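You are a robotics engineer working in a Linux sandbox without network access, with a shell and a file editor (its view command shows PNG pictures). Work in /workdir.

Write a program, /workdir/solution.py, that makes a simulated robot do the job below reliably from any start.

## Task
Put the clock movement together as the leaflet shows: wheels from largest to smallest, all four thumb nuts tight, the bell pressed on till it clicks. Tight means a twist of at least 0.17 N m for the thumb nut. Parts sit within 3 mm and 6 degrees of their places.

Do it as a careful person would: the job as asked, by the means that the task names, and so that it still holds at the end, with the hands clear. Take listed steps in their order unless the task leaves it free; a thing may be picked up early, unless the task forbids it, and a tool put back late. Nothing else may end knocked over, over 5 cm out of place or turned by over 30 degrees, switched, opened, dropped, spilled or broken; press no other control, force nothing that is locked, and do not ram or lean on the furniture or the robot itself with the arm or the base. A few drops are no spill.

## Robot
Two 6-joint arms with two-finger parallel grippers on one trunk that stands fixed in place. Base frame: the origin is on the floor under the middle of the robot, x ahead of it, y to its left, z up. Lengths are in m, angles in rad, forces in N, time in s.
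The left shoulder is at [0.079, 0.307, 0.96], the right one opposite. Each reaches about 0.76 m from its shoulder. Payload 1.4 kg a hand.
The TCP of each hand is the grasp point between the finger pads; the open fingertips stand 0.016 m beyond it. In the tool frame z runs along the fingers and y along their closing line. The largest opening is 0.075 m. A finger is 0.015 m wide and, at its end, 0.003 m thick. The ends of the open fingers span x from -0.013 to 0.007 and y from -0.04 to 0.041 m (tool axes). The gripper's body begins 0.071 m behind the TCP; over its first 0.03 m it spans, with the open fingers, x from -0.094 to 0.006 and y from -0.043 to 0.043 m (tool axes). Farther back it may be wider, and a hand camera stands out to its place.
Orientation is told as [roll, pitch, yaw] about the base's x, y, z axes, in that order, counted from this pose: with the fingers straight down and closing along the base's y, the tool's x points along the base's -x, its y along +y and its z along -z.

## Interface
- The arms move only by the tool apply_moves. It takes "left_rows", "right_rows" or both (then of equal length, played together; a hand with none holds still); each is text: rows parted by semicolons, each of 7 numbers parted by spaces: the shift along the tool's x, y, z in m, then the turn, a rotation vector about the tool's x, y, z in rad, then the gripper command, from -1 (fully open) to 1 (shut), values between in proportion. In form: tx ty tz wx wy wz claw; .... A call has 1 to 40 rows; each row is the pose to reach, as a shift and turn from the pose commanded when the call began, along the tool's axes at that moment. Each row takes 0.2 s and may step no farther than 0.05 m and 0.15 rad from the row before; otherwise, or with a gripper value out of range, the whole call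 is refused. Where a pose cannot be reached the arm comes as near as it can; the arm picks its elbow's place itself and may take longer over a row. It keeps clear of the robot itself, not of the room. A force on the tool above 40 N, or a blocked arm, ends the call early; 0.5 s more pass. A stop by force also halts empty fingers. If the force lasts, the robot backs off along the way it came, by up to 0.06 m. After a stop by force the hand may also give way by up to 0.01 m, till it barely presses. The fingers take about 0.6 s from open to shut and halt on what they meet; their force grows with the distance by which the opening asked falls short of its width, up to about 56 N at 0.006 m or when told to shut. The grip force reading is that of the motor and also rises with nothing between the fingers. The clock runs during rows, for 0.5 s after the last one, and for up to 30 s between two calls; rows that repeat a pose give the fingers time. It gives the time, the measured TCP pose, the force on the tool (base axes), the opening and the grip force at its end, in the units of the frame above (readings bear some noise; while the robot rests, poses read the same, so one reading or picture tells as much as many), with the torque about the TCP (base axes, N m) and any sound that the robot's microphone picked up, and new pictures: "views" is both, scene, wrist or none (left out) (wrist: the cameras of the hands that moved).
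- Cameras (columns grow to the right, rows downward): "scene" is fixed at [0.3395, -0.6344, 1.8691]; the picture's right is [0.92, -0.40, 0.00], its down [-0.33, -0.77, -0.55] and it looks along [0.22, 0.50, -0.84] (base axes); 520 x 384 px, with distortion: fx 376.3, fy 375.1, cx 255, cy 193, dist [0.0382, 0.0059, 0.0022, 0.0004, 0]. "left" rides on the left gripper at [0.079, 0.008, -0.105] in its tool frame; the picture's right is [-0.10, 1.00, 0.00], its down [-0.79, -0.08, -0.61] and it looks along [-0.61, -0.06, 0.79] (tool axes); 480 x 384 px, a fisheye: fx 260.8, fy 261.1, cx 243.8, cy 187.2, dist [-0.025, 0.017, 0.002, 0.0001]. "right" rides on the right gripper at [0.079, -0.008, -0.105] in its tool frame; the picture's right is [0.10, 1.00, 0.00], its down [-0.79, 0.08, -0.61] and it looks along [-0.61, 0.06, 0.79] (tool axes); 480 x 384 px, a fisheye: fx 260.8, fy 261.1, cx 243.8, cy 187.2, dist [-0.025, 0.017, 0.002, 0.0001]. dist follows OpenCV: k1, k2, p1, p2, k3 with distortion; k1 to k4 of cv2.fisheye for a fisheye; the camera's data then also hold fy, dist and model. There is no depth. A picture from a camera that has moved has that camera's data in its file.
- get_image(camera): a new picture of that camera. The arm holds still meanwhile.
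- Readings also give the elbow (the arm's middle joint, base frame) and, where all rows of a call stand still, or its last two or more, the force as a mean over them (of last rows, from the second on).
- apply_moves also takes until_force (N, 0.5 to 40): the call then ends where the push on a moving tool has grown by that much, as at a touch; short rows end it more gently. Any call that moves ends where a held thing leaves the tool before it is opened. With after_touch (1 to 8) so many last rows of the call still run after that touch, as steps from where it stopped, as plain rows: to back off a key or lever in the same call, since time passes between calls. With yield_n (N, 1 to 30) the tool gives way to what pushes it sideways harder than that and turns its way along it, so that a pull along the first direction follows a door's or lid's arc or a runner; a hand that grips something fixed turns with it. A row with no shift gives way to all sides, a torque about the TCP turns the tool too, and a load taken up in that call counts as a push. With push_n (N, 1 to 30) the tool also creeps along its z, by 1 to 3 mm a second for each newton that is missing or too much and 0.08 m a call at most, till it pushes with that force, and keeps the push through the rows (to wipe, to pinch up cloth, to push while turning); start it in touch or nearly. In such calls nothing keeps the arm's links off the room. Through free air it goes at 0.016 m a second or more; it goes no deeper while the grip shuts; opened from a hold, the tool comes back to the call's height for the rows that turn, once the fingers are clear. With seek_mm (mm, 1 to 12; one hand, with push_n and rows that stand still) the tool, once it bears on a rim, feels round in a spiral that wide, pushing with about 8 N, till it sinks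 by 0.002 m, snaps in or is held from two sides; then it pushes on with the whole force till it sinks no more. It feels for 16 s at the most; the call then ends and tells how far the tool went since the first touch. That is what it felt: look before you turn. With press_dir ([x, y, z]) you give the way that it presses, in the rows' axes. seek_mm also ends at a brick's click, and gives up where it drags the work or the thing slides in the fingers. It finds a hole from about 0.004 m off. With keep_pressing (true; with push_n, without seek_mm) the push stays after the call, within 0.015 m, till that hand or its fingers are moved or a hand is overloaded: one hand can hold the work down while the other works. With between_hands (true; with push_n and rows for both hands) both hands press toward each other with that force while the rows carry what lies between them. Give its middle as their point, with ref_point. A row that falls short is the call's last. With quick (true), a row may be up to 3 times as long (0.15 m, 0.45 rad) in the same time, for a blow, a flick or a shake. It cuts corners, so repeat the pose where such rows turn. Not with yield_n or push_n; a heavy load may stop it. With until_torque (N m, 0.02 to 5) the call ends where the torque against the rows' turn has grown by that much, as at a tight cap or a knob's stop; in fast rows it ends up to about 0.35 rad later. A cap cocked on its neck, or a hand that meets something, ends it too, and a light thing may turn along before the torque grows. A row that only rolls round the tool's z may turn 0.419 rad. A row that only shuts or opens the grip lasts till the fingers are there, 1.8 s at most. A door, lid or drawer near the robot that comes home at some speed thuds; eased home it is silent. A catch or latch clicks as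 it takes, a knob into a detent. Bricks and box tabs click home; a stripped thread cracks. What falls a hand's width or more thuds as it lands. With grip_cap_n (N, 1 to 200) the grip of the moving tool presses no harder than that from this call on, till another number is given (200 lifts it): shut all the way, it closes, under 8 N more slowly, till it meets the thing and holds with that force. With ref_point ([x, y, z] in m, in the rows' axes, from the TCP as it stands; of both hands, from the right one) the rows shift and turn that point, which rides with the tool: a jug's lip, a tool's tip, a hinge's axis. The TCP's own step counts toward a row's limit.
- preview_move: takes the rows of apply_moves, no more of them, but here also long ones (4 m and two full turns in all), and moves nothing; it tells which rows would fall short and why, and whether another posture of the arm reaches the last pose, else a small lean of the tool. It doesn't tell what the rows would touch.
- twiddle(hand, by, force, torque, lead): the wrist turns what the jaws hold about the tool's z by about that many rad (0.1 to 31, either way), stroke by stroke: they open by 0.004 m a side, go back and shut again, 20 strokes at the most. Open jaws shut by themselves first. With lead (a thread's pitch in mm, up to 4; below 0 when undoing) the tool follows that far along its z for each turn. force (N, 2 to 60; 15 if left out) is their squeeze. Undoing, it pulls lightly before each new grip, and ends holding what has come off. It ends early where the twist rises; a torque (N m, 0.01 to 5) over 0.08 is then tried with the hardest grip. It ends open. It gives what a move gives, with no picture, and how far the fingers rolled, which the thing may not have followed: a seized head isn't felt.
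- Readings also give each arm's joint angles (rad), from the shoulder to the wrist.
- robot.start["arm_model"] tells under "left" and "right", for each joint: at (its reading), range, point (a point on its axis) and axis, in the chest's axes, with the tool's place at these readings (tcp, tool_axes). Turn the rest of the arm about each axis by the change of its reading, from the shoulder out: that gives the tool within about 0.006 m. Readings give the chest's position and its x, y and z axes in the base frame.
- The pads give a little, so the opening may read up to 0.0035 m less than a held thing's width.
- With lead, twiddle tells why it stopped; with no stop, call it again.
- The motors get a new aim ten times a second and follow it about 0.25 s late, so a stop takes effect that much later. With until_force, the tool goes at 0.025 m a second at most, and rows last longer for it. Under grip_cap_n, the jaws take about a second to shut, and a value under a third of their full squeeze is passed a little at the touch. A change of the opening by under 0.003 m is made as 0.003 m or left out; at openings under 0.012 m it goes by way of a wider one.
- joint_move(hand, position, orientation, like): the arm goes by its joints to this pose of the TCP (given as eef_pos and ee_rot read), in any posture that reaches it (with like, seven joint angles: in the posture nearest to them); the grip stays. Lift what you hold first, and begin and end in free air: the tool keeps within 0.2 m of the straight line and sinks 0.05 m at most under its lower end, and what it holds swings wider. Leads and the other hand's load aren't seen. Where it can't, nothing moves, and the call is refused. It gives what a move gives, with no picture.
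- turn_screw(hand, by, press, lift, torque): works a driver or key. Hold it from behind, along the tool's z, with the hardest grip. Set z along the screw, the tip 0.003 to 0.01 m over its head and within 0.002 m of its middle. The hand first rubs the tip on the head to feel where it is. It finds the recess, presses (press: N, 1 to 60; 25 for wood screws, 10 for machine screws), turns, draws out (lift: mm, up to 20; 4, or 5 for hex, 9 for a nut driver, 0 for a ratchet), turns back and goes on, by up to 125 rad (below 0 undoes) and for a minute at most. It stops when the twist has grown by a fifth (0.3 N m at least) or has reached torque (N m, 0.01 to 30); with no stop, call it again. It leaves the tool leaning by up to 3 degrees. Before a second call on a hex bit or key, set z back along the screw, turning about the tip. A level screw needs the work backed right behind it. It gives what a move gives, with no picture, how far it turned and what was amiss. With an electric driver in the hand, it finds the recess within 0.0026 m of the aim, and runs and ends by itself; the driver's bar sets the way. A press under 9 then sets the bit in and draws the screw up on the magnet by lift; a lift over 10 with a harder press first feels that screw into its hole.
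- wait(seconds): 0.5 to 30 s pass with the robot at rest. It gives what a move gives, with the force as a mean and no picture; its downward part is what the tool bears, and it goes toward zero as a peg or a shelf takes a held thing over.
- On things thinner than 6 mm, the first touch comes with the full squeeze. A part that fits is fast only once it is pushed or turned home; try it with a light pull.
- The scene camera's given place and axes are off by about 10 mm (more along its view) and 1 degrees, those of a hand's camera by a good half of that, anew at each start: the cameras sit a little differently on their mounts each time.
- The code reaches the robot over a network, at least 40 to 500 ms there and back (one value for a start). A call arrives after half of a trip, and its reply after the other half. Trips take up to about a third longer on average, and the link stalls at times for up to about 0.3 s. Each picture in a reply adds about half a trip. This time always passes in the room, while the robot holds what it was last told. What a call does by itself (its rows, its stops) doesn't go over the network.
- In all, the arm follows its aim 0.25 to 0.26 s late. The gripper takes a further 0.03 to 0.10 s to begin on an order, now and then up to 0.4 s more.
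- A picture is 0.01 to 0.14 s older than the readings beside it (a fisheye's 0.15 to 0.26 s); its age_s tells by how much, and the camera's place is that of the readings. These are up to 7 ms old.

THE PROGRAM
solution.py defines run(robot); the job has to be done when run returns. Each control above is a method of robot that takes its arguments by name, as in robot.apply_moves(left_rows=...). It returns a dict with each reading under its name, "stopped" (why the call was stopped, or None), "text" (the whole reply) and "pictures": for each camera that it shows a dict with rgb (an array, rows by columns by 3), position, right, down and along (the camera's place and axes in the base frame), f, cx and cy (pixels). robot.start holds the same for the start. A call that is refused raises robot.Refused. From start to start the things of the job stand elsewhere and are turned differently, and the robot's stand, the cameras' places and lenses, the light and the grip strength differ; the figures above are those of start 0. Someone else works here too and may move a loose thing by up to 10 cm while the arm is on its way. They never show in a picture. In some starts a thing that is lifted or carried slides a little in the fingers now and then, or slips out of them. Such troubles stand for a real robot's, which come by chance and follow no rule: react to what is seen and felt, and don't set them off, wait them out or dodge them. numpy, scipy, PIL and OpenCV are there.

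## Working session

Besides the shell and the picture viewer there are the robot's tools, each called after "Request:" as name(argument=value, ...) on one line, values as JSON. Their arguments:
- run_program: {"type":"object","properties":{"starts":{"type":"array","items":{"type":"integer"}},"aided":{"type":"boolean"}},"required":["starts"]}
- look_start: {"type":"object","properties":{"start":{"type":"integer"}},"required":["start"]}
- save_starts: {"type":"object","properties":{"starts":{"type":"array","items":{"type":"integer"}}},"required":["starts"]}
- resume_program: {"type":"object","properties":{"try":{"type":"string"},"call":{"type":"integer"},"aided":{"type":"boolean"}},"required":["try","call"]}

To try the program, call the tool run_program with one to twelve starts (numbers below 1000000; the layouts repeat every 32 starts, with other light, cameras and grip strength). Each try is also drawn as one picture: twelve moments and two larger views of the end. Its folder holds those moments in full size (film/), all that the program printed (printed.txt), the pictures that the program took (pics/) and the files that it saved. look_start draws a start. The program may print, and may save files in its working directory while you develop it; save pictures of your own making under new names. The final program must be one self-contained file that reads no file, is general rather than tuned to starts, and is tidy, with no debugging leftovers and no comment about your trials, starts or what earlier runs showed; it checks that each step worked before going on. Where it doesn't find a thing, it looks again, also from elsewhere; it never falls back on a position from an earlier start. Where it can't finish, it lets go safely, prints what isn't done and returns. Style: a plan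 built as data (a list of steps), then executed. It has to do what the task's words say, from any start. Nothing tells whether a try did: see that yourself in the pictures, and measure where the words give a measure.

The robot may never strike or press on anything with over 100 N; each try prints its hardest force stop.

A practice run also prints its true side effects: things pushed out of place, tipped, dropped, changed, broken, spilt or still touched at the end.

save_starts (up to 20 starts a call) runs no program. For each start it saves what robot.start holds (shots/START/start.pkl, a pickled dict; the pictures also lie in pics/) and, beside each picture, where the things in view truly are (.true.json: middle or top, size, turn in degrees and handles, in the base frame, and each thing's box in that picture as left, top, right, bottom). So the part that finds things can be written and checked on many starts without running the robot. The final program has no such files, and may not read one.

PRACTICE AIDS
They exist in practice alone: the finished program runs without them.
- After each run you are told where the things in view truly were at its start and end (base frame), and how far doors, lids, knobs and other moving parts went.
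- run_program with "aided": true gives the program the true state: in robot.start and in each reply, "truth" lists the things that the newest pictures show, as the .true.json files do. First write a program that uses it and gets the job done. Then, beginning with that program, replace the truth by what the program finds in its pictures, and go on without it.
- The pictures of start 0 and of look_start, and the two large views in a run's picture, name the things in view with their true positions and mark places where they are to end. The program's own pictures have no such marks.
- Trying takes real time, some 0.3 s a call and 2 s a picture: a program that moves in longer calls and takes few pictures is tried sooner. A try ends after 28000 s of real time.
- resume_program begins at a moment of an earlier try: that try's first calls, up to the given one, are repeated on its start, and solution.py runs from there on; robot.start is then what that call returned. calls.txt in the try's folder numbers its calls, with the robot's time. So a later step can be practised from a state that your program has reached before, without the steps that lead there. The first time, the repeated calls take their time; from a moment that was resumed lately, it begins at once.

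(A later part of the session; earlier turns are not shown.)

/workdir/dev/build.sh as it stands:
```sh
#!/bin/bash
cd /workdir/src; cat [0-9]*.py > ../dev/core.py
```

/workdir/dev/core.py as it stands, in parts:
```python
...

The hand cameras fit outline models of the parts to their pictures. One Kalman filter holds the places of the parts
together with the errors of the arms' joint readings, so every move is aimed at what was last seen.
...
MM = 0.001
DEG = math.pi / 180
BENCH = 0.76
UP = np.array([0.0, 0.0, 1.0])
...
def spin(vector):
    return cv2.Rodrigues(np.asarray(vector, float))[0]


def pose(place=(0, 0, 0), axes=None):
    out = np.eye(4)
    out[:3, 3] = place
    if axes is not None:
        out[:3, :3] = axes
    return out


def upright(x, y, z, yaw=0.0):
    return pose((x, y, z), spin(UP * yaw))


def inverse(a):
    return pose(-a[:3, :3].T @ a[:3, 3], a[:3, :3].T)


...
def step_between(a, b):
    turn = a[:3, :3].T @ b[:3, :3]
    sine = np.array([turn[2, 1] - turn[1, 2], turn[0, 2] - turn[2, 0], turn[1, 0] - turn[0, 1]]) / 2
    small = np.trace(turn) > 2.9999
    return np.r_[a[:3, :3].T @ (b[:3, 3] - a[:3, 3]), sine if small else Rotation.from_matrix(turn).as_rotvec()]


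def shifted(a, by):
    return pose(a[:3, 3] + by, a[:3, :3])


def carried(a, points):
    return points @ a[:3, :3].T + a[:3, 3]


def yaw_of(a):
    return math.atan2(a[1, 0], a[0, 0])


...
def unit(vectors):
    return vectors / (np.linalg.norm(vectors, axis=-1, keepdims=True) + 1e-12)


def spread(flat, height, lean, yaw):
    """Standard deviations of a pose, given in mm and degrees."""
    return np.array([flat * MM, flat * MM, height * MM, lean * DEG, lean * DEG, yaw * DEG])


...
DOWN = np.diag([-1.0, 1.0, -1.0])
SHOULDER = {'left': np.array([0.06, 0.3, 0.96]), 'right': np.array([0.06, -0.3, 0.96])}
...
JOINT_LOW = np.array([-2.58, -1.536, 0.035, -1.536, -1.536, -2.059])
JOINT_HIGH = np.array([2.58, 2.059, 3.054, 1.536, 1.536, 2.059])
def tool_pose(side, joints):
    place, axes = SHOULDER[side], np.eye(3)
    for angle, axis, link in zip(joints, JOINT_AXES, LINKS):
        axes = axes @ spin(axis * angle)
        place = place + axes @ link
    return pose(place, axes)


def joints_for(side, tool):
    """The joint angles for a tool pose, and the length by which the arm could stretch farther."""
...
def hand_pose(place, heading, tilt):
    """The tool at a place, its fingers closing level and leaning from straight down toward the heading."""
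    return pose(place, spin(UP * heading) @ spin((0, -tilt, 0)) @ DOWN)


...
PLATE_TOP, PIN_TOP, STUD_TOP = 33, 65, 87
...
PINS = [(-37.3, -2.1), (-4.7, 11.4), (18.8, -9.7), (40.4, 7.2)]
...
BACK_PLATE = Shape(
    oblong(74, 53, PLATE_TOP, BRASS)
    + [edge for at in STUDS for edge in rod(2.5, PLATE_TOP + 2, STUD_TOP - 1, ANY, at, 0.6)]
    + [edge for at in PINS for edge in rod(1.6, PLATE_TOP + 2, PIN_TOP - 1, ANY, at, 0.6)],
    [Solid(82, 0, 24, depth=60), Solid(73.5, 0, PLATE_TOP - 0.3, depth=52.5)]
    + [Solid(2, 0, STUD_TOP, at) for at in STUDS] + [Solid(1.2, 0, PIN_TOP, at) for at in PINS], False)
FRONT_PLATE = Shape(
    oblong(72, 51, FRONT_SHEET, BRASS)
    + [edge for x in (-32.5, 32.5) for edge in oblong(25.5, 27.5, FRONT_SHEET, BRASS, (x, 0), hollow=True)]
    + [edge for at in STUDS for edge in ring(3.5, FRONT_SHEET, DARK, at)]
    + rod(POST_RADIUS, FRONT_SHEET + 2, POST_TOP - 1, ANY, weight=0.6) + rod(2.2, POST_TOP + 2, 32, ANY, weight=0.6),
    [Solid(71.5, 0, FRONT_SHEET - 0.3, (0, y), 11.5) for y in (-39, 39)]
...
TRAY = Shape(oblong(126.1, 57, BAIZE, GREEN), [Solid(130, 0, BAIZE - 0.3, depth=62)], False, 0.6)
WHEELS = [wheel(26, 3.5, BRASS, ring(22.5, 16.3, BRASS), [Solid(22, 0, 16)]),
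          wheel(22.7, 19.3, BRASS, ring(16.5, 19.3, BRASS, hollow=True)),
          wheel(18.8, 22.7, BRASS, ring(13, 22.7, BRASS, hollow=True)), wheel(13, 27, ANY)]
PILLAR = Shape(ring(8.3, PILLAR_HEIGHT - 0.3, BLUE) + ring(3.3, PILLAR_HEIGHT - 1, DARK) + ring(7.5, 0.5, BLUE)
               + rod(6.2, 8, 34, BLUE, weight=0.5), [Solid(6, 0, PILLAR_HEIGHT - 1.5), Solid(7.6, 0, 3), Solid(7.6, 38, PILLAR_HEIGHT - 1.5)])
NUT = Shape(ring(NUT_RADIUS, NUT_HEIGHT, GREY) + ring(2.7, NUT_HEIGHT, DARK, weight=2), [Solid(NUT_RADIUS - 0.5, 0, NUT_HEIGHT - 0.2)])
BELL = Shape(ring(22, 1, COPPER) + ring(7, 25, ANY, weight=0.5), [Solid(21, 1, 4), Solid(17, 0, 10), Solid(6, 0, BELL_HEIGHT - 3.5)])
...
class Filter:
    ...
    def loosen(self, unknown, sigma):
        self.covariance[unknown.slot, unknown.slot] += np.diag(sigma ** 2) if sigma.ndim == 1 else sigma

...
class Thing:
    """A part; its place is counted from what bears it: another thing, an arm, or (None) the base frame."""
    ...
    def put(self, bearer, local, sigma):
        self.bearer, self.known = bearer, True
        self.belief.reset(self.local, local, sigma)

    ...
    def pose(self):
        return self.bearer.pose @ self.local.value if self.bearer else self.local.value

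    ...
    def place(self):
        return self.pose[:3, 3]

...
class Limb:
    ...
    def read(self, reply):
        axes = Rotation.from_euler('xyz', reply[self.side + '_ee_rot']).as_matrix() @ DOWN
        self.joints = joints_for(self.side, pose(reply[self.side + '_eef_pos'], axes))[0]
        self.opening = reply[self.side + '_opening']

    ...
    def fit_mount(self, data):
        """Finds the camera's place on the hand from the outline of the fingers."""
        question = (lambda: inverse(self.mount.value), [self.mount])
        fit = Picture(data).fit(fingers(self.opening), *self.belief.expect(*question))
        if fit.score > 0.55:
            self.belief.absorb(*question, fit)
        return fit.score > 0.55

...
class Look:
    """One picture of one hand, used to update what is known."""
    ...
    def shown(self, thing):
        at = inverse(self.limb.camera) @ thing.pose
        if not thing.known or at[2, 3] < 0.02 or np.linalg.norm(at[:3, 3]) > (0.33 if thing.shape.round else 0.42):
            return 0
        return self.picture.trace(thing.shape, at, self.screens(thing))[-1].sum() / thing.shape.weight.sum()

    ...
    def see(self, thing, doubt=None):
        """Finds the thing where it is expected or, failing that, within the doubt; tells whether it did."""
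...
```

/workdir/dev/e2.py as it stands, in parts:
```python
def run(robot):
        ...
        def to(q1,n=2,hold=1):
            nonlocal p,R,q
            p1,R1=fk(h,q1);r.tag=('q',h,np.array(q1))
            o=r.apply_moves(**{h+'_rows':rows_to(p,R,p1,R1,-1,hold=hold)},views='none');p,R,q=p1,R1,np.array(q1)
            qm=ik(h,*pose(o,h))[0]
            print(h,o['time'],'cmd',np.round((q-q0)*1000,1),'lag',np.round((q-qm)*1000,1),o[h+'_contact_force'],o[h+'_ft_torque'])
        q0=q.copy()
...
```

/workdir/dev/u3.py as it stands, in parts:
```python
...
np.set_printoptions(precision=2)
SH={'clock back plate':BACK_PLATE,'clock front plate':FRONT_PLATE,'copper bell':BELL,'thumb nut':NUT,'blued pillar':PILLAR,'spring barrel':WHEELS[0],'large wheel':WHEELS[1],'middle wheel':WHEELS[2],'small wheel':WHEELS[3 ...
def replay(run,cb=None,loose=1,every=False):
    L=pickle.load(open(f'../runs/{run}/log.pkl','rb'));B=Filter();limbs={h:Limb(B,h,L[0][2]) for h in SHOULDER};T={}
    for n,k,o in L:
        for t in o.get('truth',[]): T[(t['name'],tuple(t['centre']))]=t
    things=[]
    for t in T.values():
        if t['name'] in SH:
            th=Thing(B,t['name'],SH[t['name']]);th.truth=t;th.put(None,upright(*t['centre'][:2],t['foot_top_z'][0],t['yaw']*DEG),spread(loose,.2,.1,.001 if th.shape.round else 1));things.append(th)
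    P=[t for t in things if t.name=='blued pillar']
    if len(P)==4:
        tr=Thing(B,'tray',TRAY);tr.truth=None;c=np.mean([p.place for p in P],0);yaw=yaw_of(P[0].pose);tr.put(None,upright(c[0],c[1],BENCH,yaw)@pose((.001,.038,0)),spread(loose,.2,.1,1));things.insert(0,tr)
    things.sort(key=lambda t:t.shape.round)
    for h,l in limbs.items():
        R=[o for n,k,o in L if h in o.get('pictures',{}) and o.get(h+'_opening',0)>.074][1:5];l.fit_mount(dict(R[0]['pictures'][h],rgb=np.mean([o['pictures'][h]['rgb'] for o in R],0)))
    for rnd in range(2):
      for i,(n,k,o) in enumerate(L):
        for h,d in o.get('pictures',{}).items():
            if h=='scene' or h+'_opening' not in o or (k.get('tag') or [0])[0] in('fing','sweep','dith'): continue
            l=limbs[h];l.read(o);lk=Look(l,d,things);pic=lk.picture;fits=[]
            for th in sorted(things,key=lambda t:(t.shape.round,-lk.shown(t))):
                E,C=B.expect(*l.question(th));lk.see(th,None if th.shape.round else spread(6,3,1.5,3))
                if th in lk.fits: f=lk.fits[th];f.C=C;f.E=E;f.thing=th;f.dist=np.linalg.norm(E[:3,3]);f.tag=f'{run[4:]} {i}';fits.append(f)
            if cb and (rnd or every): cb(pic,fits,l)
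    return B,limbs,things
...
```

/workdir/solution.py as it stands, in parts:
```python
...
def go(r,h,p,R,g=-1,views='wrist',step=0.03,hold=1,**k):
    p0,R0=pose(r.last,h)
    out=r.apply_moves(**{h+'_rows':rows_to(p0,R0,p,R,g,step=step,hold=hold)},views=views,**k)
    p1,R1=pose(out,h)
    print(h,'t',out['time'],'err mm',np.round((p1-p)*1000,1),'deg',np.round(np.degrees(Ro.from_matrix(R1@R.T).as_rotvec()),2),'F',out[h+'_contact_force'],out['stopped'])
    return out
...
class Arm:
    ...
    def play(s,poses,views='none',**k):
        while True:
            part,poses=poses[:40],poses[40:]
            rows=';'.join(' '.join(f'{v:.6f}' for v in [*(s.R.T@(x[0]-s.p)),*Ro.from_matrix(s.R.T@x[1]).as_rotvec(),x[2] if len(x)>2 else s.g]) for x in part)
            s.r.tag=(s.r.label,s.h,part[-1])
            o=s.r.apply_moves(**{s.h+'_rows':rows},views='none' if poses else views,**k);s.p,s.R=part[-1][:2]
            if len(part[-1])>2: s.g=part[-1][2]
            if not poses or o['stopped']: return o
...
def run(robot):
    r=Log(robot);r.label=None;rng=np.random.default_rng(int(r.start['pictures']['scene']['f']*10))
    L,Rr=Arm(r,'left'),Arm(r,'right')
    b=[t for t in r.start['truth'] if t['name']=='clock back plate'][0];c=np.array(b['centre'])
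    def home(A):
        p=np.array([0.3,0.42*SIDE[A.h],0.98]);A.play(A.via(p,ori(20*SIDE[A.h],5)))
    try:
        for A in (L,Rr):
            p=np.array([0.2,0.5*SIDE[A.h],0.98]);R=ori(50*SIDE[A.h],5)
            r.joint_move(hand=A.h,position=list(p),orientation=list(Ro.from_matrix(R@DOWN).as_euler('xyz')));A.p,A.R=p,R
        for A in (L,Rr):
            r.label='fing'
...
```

View /workdir/tmp/m.png

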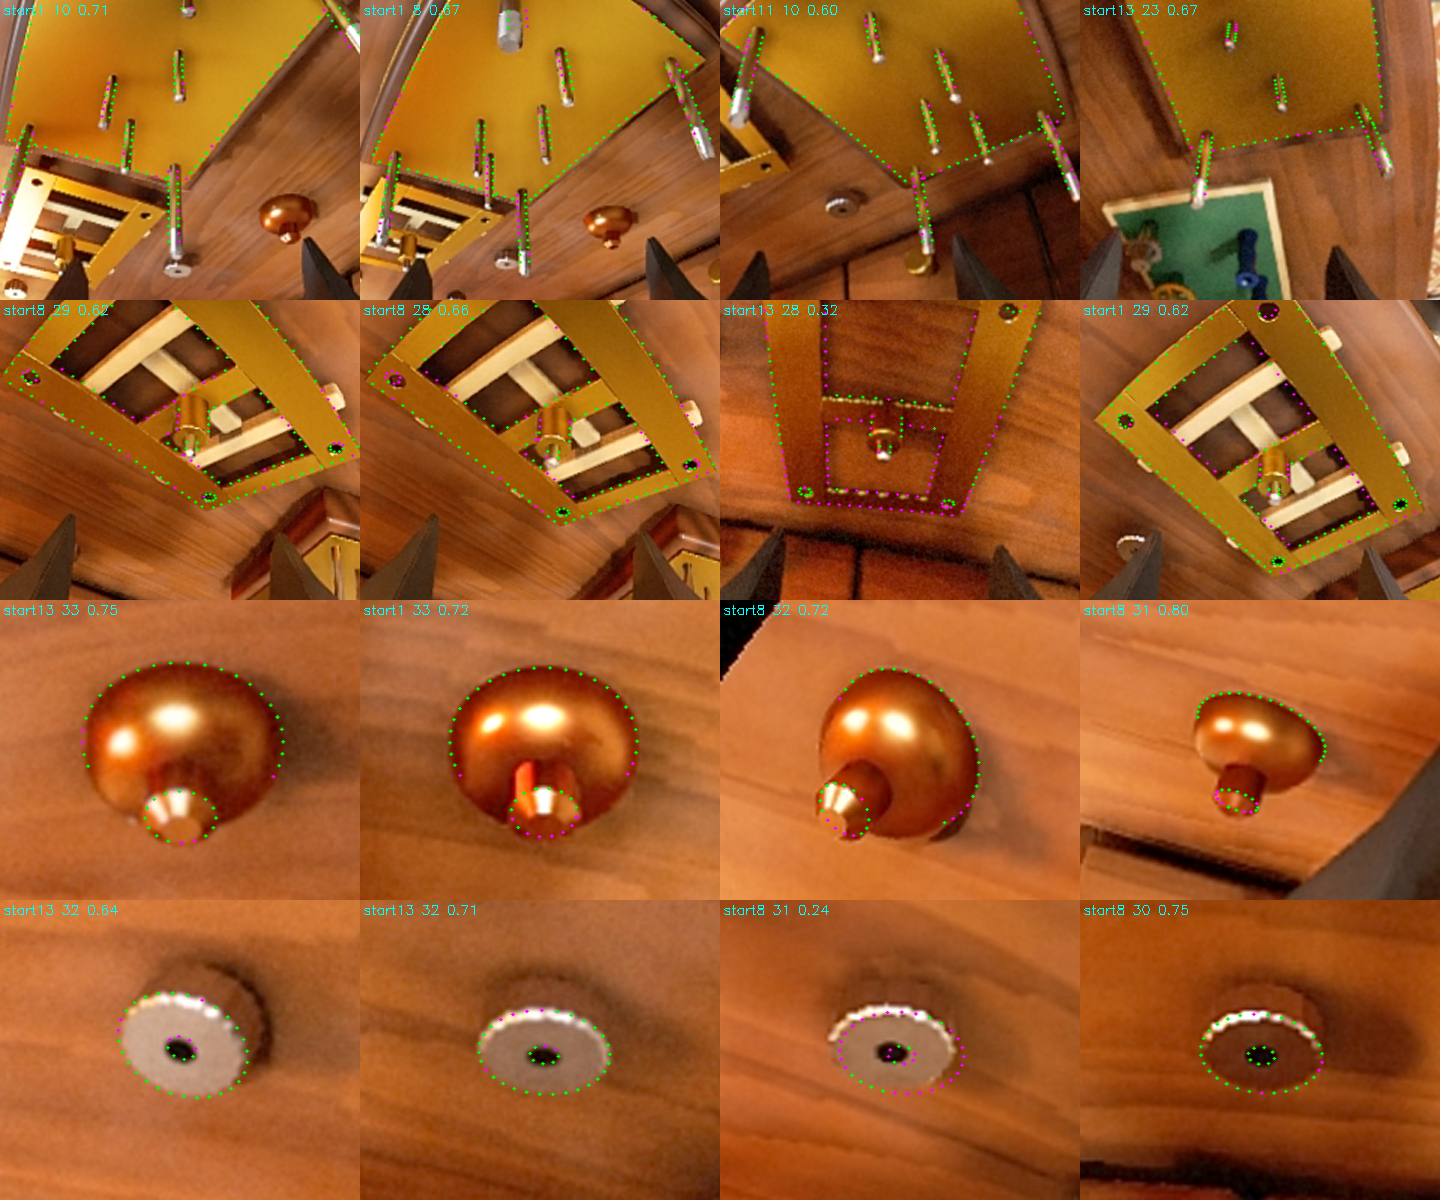

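```bash
cd /workdir/src; cat > 50_arm.py <<'E'
# ---------------------------------------------------------------- moving an arm

PINCH = np.array([0, 0, 12 * MM])


def pinching(place, heading, tilt):
    """The tool pose that has the spot between the fingertips at this place."""
    return hand_pose(place, heading, tilt) @ pose(-PINCH)


def between(a, b, part):
    turn = Rotation.from_matrix(b[:3, :3] @ a[:3, :3].T).as_rotvec()
    return pose(a[:3, 3] + (b[:3, 3] - a[:3, 3]) * part, spin(turn * part) @ a[:3, :3])


def straight(a, b, stride=0.02):
    step = step_between(a, b)
    count = max(1, math.ceil(np.linalg.norm(step[:3]) / stride), math.ceil(np.linalg.norm(step[3:]) / 0.13))
    return [between(a, b, (k + 1) / count) for k in range(count)]


class Arm(Limb):
    SHAKE = np.array([0.5, 1, -1, 1, 1, 1])

    def __init__(self, robot, belief, side):
        super().__init__(belief, side, robot.start)
        self.robot, self.claw, self.reply = robot, -1.0, robot.start
        self.aim = tool_pose(side, self.joints)

    def heading_to(self, place):
        return math.atan2(place[1] - SHOULDER[self.side][1], place[0] - SHOULDER[self.side][0])

    def joints_at(self, tool):
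        """The joint readings at which the tool truly has this pose."""
        return joints_for(self.side, tool @ inverse(self.play.value))[0] - self.offsets.value

    def room(self, tool):
        """By how much the pose is within reach, in rad of the joint that is nearest to its end."""
        joints, spare = joints_for(self.side, tool)
        joints = joints - self.offsets.value
        return min((joints - JOINT_LOW).min(), (JOINT_HIGH - joints).min(), joints[2] - 0.45, spare * 40)

    def send(self, aims, look=False, **options):
        """Plays poses as the robot reads them, in as many calls as it takes."""
        while aims:
            part, aims = aims[:40], aims[40:]
            rows = ';'.join(' '.join(f'{value:.6f}' for value in (*step_between(self.aim, aim), self.claw)) for aim in part)
            self.reply = self.robot.apply_moves(**{self.side + '_rows': rows}, views='wrist' if look and not aims else 'none', **options)
            self.read(self.reply)
            self.aim = part[-1]
            if self.reply['stopped']:
                self.aim = tool_pose(self.side, self.joints)
                break
        return self.reply

    def aims(self, tools):
        return [tool_pose(self.side, self.joints_at(tool)) for tool in tools]

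    def sweep(self, start, end):
        """Aims from one set of joint angles to another."""
        count = 1
        while True:
            aims = [tool_pose(self.side, start + (end - start) * k / count) for k in range(count + 1)]
            steps = np.array([step_between(a, b) for a, b in zip(aims, aims[1:])])
            excess = max(np.linalg.norm(steps[:, :3], axis=1).max() / 0.035, np.linalg.norm(steps[:, 3:], axis=1).max() / 0.13)
            if excess <= 1:
                return aims[1:]
            count = max(count + 1, int(count * excess))

    def shake(self, joints, size=0.022, count=8):
        """A fading tremor that frees the joints from their friction, so that they come to rest on their aim."""
        return [tool_pose(self.side, joints + self.SHAKE * size * (1 - k / count) * (-1) ** k) for k in range(count + 1)]

    def raised(self, tool, height):
        """The pose lifted to a height, and drawn toward the shoulder as far as the reach asks."""
        tool = shifted(tool, UP * max(0, height - tool[2, 3]))
        inward = unit((SHOULDER[self.side] - tool[:3, 3]) * [1, 1, 0])
        for _ in range(40):
            if joints_for(self.side, tool)[1] > 0.006:
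                break
            tool = shifted(tool, inward * 0.003)
        return tool

    def route(self, tool, height):
        """Aims that go up to a height, across, and down to the pose."""
        here, aims = joints_for(self.side, self.aim)[0], []
        for stop in (self.raised(self.pose, height), self.raised(tool, height), tool):
            there = self.joints_at(stop)
            aims += self.sweep(here, there)
            here = there
        return aims

    def set_opening(self, opening):
        self.claw = float(np.clip(1 - opening / 0.0375, -1, 1))


E
cd ../dev; ./build.sh; cat > xlib.py <<'E'
import pickle,time
np.set_printoptions(precision=2,suppress=True,linewidth=200)
class Log:
    def __init__(s,robot):
        s.r=robot;s.start=robot.start;s.Refused=robot.Refused;s.log=[('start',{},robot.start)];s.label=None;s.T=robot.start.get('truth',[])
    def __getattr__(s,n):
        f=getattr(s.r,n)
        def g(**k):
            out=f(**k);s.log.append((n,dict(k,tag=(s.label,)),out))
            if out.get('truth'): s.T=out['truth']
            return out
        return g
    def save(s): pickle.dump(s.log,open('log.pkl','wb'))
SH={'clock back plate':BACK_PLATE,'clock front plate':FRONT_PLATE,'copper bell':BELL,'thumb nut':NUT,'blued pillar':PILLAR,'spring barrel':WHEELS[0],'large wheel':WHEELS[1],'middle wheel':WHEELS[2],'small wheel':WHEELS[3]}
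LOGF=open('log.txt','w')
def say(*a): print(*a,file=LOGF,flush=True)
class X:
    def __init__(s,robot):
        s.r=r=Log(robot);s.B=B=Filter();s.arms={h:Arm(r,B,h) for h in SHOULDER};s.L,s.R=s.arms['left'],s.arms['right'];s.things=[];s.n=0;s.fits={}
        for A in (s.L,s.R):
            A.fit_mount(r.start['pictures'][A.side]);s.home(A,True)
        T={(t['name'],tuple(t['centre'])):t for t in r.start['truth']+r.get_image(camera='scene')['truth']}
        for t in T.values():
            if t['name'] in SH:
                th=Thing(B,t['name'],SH[t['name']]);th.put(None,upright(*t['centre'][:2],t['foot_top_z'][0],t['yaw']*DEG),spread(2,.3,.1,.001 if th.shape.round else 1));s.things.append(th)
        P=s.get('blued pillar');s.tray=tr=Thing(B,'tray',TRAY);c=np.mean([p.place for p in P],0);tr.put(None,upright(c[0],c[1],BENCH,yaw_of(P[0].pose))@pose((.001,.038,0)),spread(2,.2,.1,1));s.things.append(tr)
        s.plate=s.get('clock back plate')[0]
    def get(s,n): return [t for t in s.things if t.name==n]
    def home(s,A,jm=False):
        sg=1 if A.side=='left' else -1;T=hand_pose((.25,.45*sg,.98),.6*sg,.1)
        if jm:
            A.read(s.r.joint_move(hand=A.side,position=list(T[:3,3]),orientation=list(Rotation.from_matrix(T[:3,:3]@DOWN).as_euler('xyz'))));A.aim=T
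        else: A.send(A.route(T,.95))
    def tilt(s,A,pts,dyaw=0,lo=5):
        for t in np.arange(lo,55)*DEG:
            if all(A.room(pinching(p,A.heading_to(p)+dyaw,t))>.06 for p in pts): return t
    def look(s,A,first=(),doubt=None):
        lk=Look(A,A.reply['pictures'][A.side],s.things);s.n=len(s.r.log)-1;out=[]
        for th in sorted(s.things,key=lambda t:(t.shape.round,t not in first,-lk.shown(t))):
            lk.see(th,doubt if th in first and doubt is not None else (None if th.shape.round else spread(6,3,1.5,3)))
        say('  look',s.n,[(t.name[:8],round(float(f.score),2)) for t,f in lk.fits.items()],'play',step_between(np.eye(4),A.play.value)[:3]/MM)
        s.fits[s.n]=[f.detail for f in lk.fits.values()]
        return lk
    def settle(s,A,T,height=None,look=True):
        aims=A.route(T,height) if height else A.sweep(joints_for(A.side,A.aim)[0],A.joints_at(T))
        A.send(aims+A.shake(A.joints_at(T)),look);s.report(A,T,'settle');A.aim=tool_pose(A.side,A.joints)
    def report(s,A,T,what):
        o=A.reply;extra={k:v for k,v in o.items() if not k.startswith(('left_','right_','chest','text','time','pictures','truth','stopped'))}
        say(what,len(s.r.log)-1,'err',(A.pose[:3,3]-T[:3,3])/MM,step_between(T,A.pose)[3:]/DEG,'F',o[A.side+'_contact_force'],'M',o[A.side+'_ft_torque'],'open',o[A.side+'_opening'],o[A.side+'_grasp_force'],o['stopped'] or '',extra or '')
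    def truth(s,name,near=None):
        L=[t for t in s.r.T if t['name']==name]
        if near is not None: L.sort(key=lambda t:np.linalg.norm(np.array(t['centre'])-near))
        return [(t['centre'],t['yaw'],t['tilt'],t['foot_top_z']) for t in L[:1]]
    def calibrate(s,A,things):
        for th in things:
            for dy,z in ((0,.17),(-.6,.13),(.6,.13)):
                p=th.place+UP*z;t=s.tilt(A,[p],dy,10)
                if t is None or t>.7: continue
                h=A.heading_to(p)+dy;p=p-np.array([math.cos(h),math.sin(h),0])*(z*math.tan(t+.2)-.05);t=s.tilt(A,[p],dy,10)
                s.settle(A,pinching(p,h,t),.93);s.look(A,[th])
        say('offsets',A.offsets.value/DEG)
    def pick(s,A,th,h,width,tilt,dyaw=0,cap=200):
        hd=A.heading_to(th.place)+dyaw;G=lambda up:pinching(th.place+UP*(h+up),hd,tilt);A.set_opening(width+.02)
        s.settle(A,G(.035),.92);s.look(A,[th],spread(4,.3,.1,.01))
        s.settle(A,G(.008));s.look(A,[th],spread(2,.3,.1,.01))
        A.send(A.aims([G(0)])+A.shake(A.joints_at(G(0)),.015,6),True);s.report(A,G(0),'down');s.look(A,[th])
        A.claw=1;A.send([A.aim]*6,True,grip_cap_n=cap);s.report(A,G(0),'grip');say(s.truth(th.name,th.place))
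        loc=inverse(A.pose)@th.pose;say('in hand',carried(loc,UP*h)/MM,loc[:3,2]);
        ax=unit(loc[:3,2]*[1,0,1]);x=unit(loc[:3,0]-ax*(loc[:3,0]@ax));Rm=np.c_[x,np.cross(ax,x),ax];p=carried(loc,UP*h)*[1,0,1]
        th.put(A,pose(p-ax*h,Rm),spread(1,1,1.5,.01 if th.shape.round else 2));s.look(A,[th],spread(3,3,4,.01))
        A.send(A.aims(straight(A.pose,shifted(A.pose,UP*.045),.008)),True);s.report(A,A.pose,'lift');s.look(A,[th],spread(3,3,4,.01))
        say('in hand',carried(th.local.value,UP*h)/MM,th.local.value[:3,2],'est',carried(th.pose,UP*th.shape.points[:,2].max()/2)/MM,s.truth(th.name,th.place))
    def holding(s,A,th,place,hd):
        loc=th.local.value;ax=loc[:3,2];T=hand_pose((0,0,0),hd,math.atan2(-ax[0],-ax[2]));v=T[:3,:3]@ax;T=pose(axes=spin(np.cross(v,UP)))@T
        return shifted(T,place-(T@loc)[:3,3])
    def hover(s,A,th,target,dyaw=0,height=.93):
        hd=A.heading_to(target())+dyaw;s.settle(A,s.holding(A,th,target(),hd),height)
        for i in range(4):
            s.look(A,[th],spread(3,3,4,.01));e=(th.place-target())/MM;say('hover err',e,th.pose[:3,2]/DEG,s.truth(th.name,th.place))
            if np.hypot(*e[:2])<.6 and i: break
            s.settle(A,s.holding(A,th,target(),hd))
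        return hd
    def save(s): s.r.save();pickle.dump(s.fits,open('fits.pkl','wb'))
E
cat > x1.py <<'E'
def run(robot):
    x=X(robot);A=x.L
    try:
        x.calibrate(A,[x.tray,x.plate])
        for k,(name,h) in enumerate([('spring barrel',.0245),('large wheel',.0275),('middle wheel',.031),('small wheel',.035)]):
            th=x.get(name)[0];pin=lambda up:carried(x.plate.pose,np.array([*PINS[k],PLATE_TOP+up])*MM)
            tilt=x.tilt(A,[th.place+UP*.08,pin(85)],0,12);say('=====',name,tilt/DEG)
            x.pick(A,th,h,.014,tilt)
            hd=x.hover(A,th,lambda:pin(38))
            T=lambda up,dx=0,dy=0:x.holding(A,th,pin(up)+[dx*MM,dy*MM,0],hd)
            if k==0:
                for up in (36,34,32,30,28,26,22,16,10,4,0,-3): A.send(A.aims([T(up)]));x.report(A,T(up),f'down {up}')
            if k==1:
                for dy in (3,2,1,0):
                    x.settle(A,T(38,0,dy),look=False);A.send(A.aims(straight(T(38,0,dy),T(24,0,dy),.002)),True,until_force=6);x.report(A,T(32),f'try dy {dy}');say(A.reply['text'][-300:],x.truth(name))
                    A.send(A.aims(straight(A.pose,T(38),.004)));x.report(A,T(38),'up');x.settle(A,T(38),look=False)
                x.settle(A,T(38),look=False);A.send(A.aims(straight(T(38),T(-3),.003)),True,until_force=8);x.report(A,T(0),'in')
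            if k>=2:
                x.settle(A,T(35,1.5*(k-1),1.5),look=False);t0=A.reply['time'];A.send([A.aim]*2,True,push_n=5,seek_mm=5,press_dir=list(-A.aim[2,:3]));x.report(A,T(0),'seek');say(A.reply['time']-t0,A.reply['text'][-500:])
                A.aim=tool_pose(A.side,A.joints)
            A.set_opening(.026);A.send([A.aim]*3,True);x.report(A,T(0),'open');say(x.truth(name),x.truth('clock back plate'),pin(20))
            th.put(x.plate,pose(np.array([*PINS[k],PLATE_TOP])*MM),spread(.4,1,.5,.01));x.B.loosen(x.plate.local,spread(2,0,0,1))
            x.settle(A,shifted(A.pose,UP*.04),.9);x.look(A,[th]);say(x.truth(name),th.local.value[:3,3]/MM)
    finally: x.save()
E
cat > mk.sh <<'E'
#!/bin/bash
cd /workdir/dev; ./build.sh; cat core.py xlib.py "$@" > ../solution.py
E
./mk.sh x1.py
```

```text
(no output)
```

Request:
run_program(starts=[1], aided=true)

```text
start 1: the program ran to its end; ended at 254 s after 85 calls; force stops 0; side effects: none; picture: runs/009_start1/film.png
truly, at the start (base frame, m): clock back plate middle [0.375, 0.027, 0.803], turned -91.0 degrees; spring barrel middle [0.456, 0.327, 0.788], turned -84.0 degrees; large wheel middle [0.448, 0.404, 0.788], turned -84.0 degrees; middle wheel middle [0.464, 0.255, 0.788], turned -84.0 degrees; small wheel middle [0.471, 0.192, 0.788], turned -84.0 degrees; blued pillar middle [0.382, 0.376, 0.789], turned -84.0 degrees; blued pillar middle [0.388, 0.321, 0.789], turned -84.0 degrees; blued pillar middle [0.395, 0.265, 0.789], turned -84.0 degrees; blued pillar middle [0.401, 0.209, 0.789], turned -84.0 degrees; clock front plate middle [0.376, -0.16, 0.786], turned -97.0 degrees; thumb nut middle [0.478, -0.172, 0.767], turned 0.0 degrees; thumb nut middle [0.468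, -0.416, 0.767], turned -141.0 degrees; thumb nut middle [0.339, -0.278, 0.767], turned -91.0 degrees; thumb nut middle [0.476, -0.304, 0.767], turned -90.0 degrees; copper bell middle [0.525, -0.074, 0.774], turned 27.0 degrees; green baize board middle [0.429, 0.296, 0.772], turned -84.0 degrees
truly, at the end (base frame, m): clock back plate middle [0.375, 0.027, 0.803], turned -91.0 degrees; spring barrel middle [0.375, 0.063, 0.811], turned -125.0 degrees; middle wheel middle [0.407, -0.001, 0.808], turned -99.0 degrees; small wheel middle [0.392, -0.027, 0.803], turned -139.0 degrees; blued pillar middle [0.394, 0.265, 0.789], turned -84.0 degrees; blued pillar middle [0.4, 0.209, 0.789], turned -84.0 degrees; clock front plate middle [0.376, -0.16, 0.786], turned -97.0 degrees; thumb nut middle [0.478, -0.172, 0.767], turned 0.0 degrees; thumb nut middle [0.339, -0.278, 0.767], turned -91.0 degrees; thumb nut middle [0.476, -0.304, 0.767], turned -90.0 degrees; copper bell middle [0.525, -0.074, 0.774], turned 27.0 degrees; plate rest middle [0.376, -0.16, 0.765], turned -97.0 degrees; green baize board middle [0.429, 0.296, 0.772], turned -84.0 degrees; sewing drawer number three middle [0.698, -0.03, 0.815], slid to 0.0 (shut 0.0, open 0.133); sewing drawer number eight middle [0.698, -0.03, 0.93], slid to 0.0 (shut 0.0, open 0.133); top desk drawer middle [0.486, 0.22, 0.606], slid to 0.0 (shut 0.0, open 0.351)
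truly, parts that move: sewing drawer number three slides from 0 (shut) to 133 (open) mm: 0 at the start, 0 to 0 on the way, 0 at the end; sewing drawer number eight slides from 0 (shut) to 133 (open) mm: 0 at the start, 0 to 0 on the way, 0 at the end; top desk drawer slides from 0 (shut) to 351 (open) mm: 0 at the start, 0 to 0 on the way, 0 at the end
```

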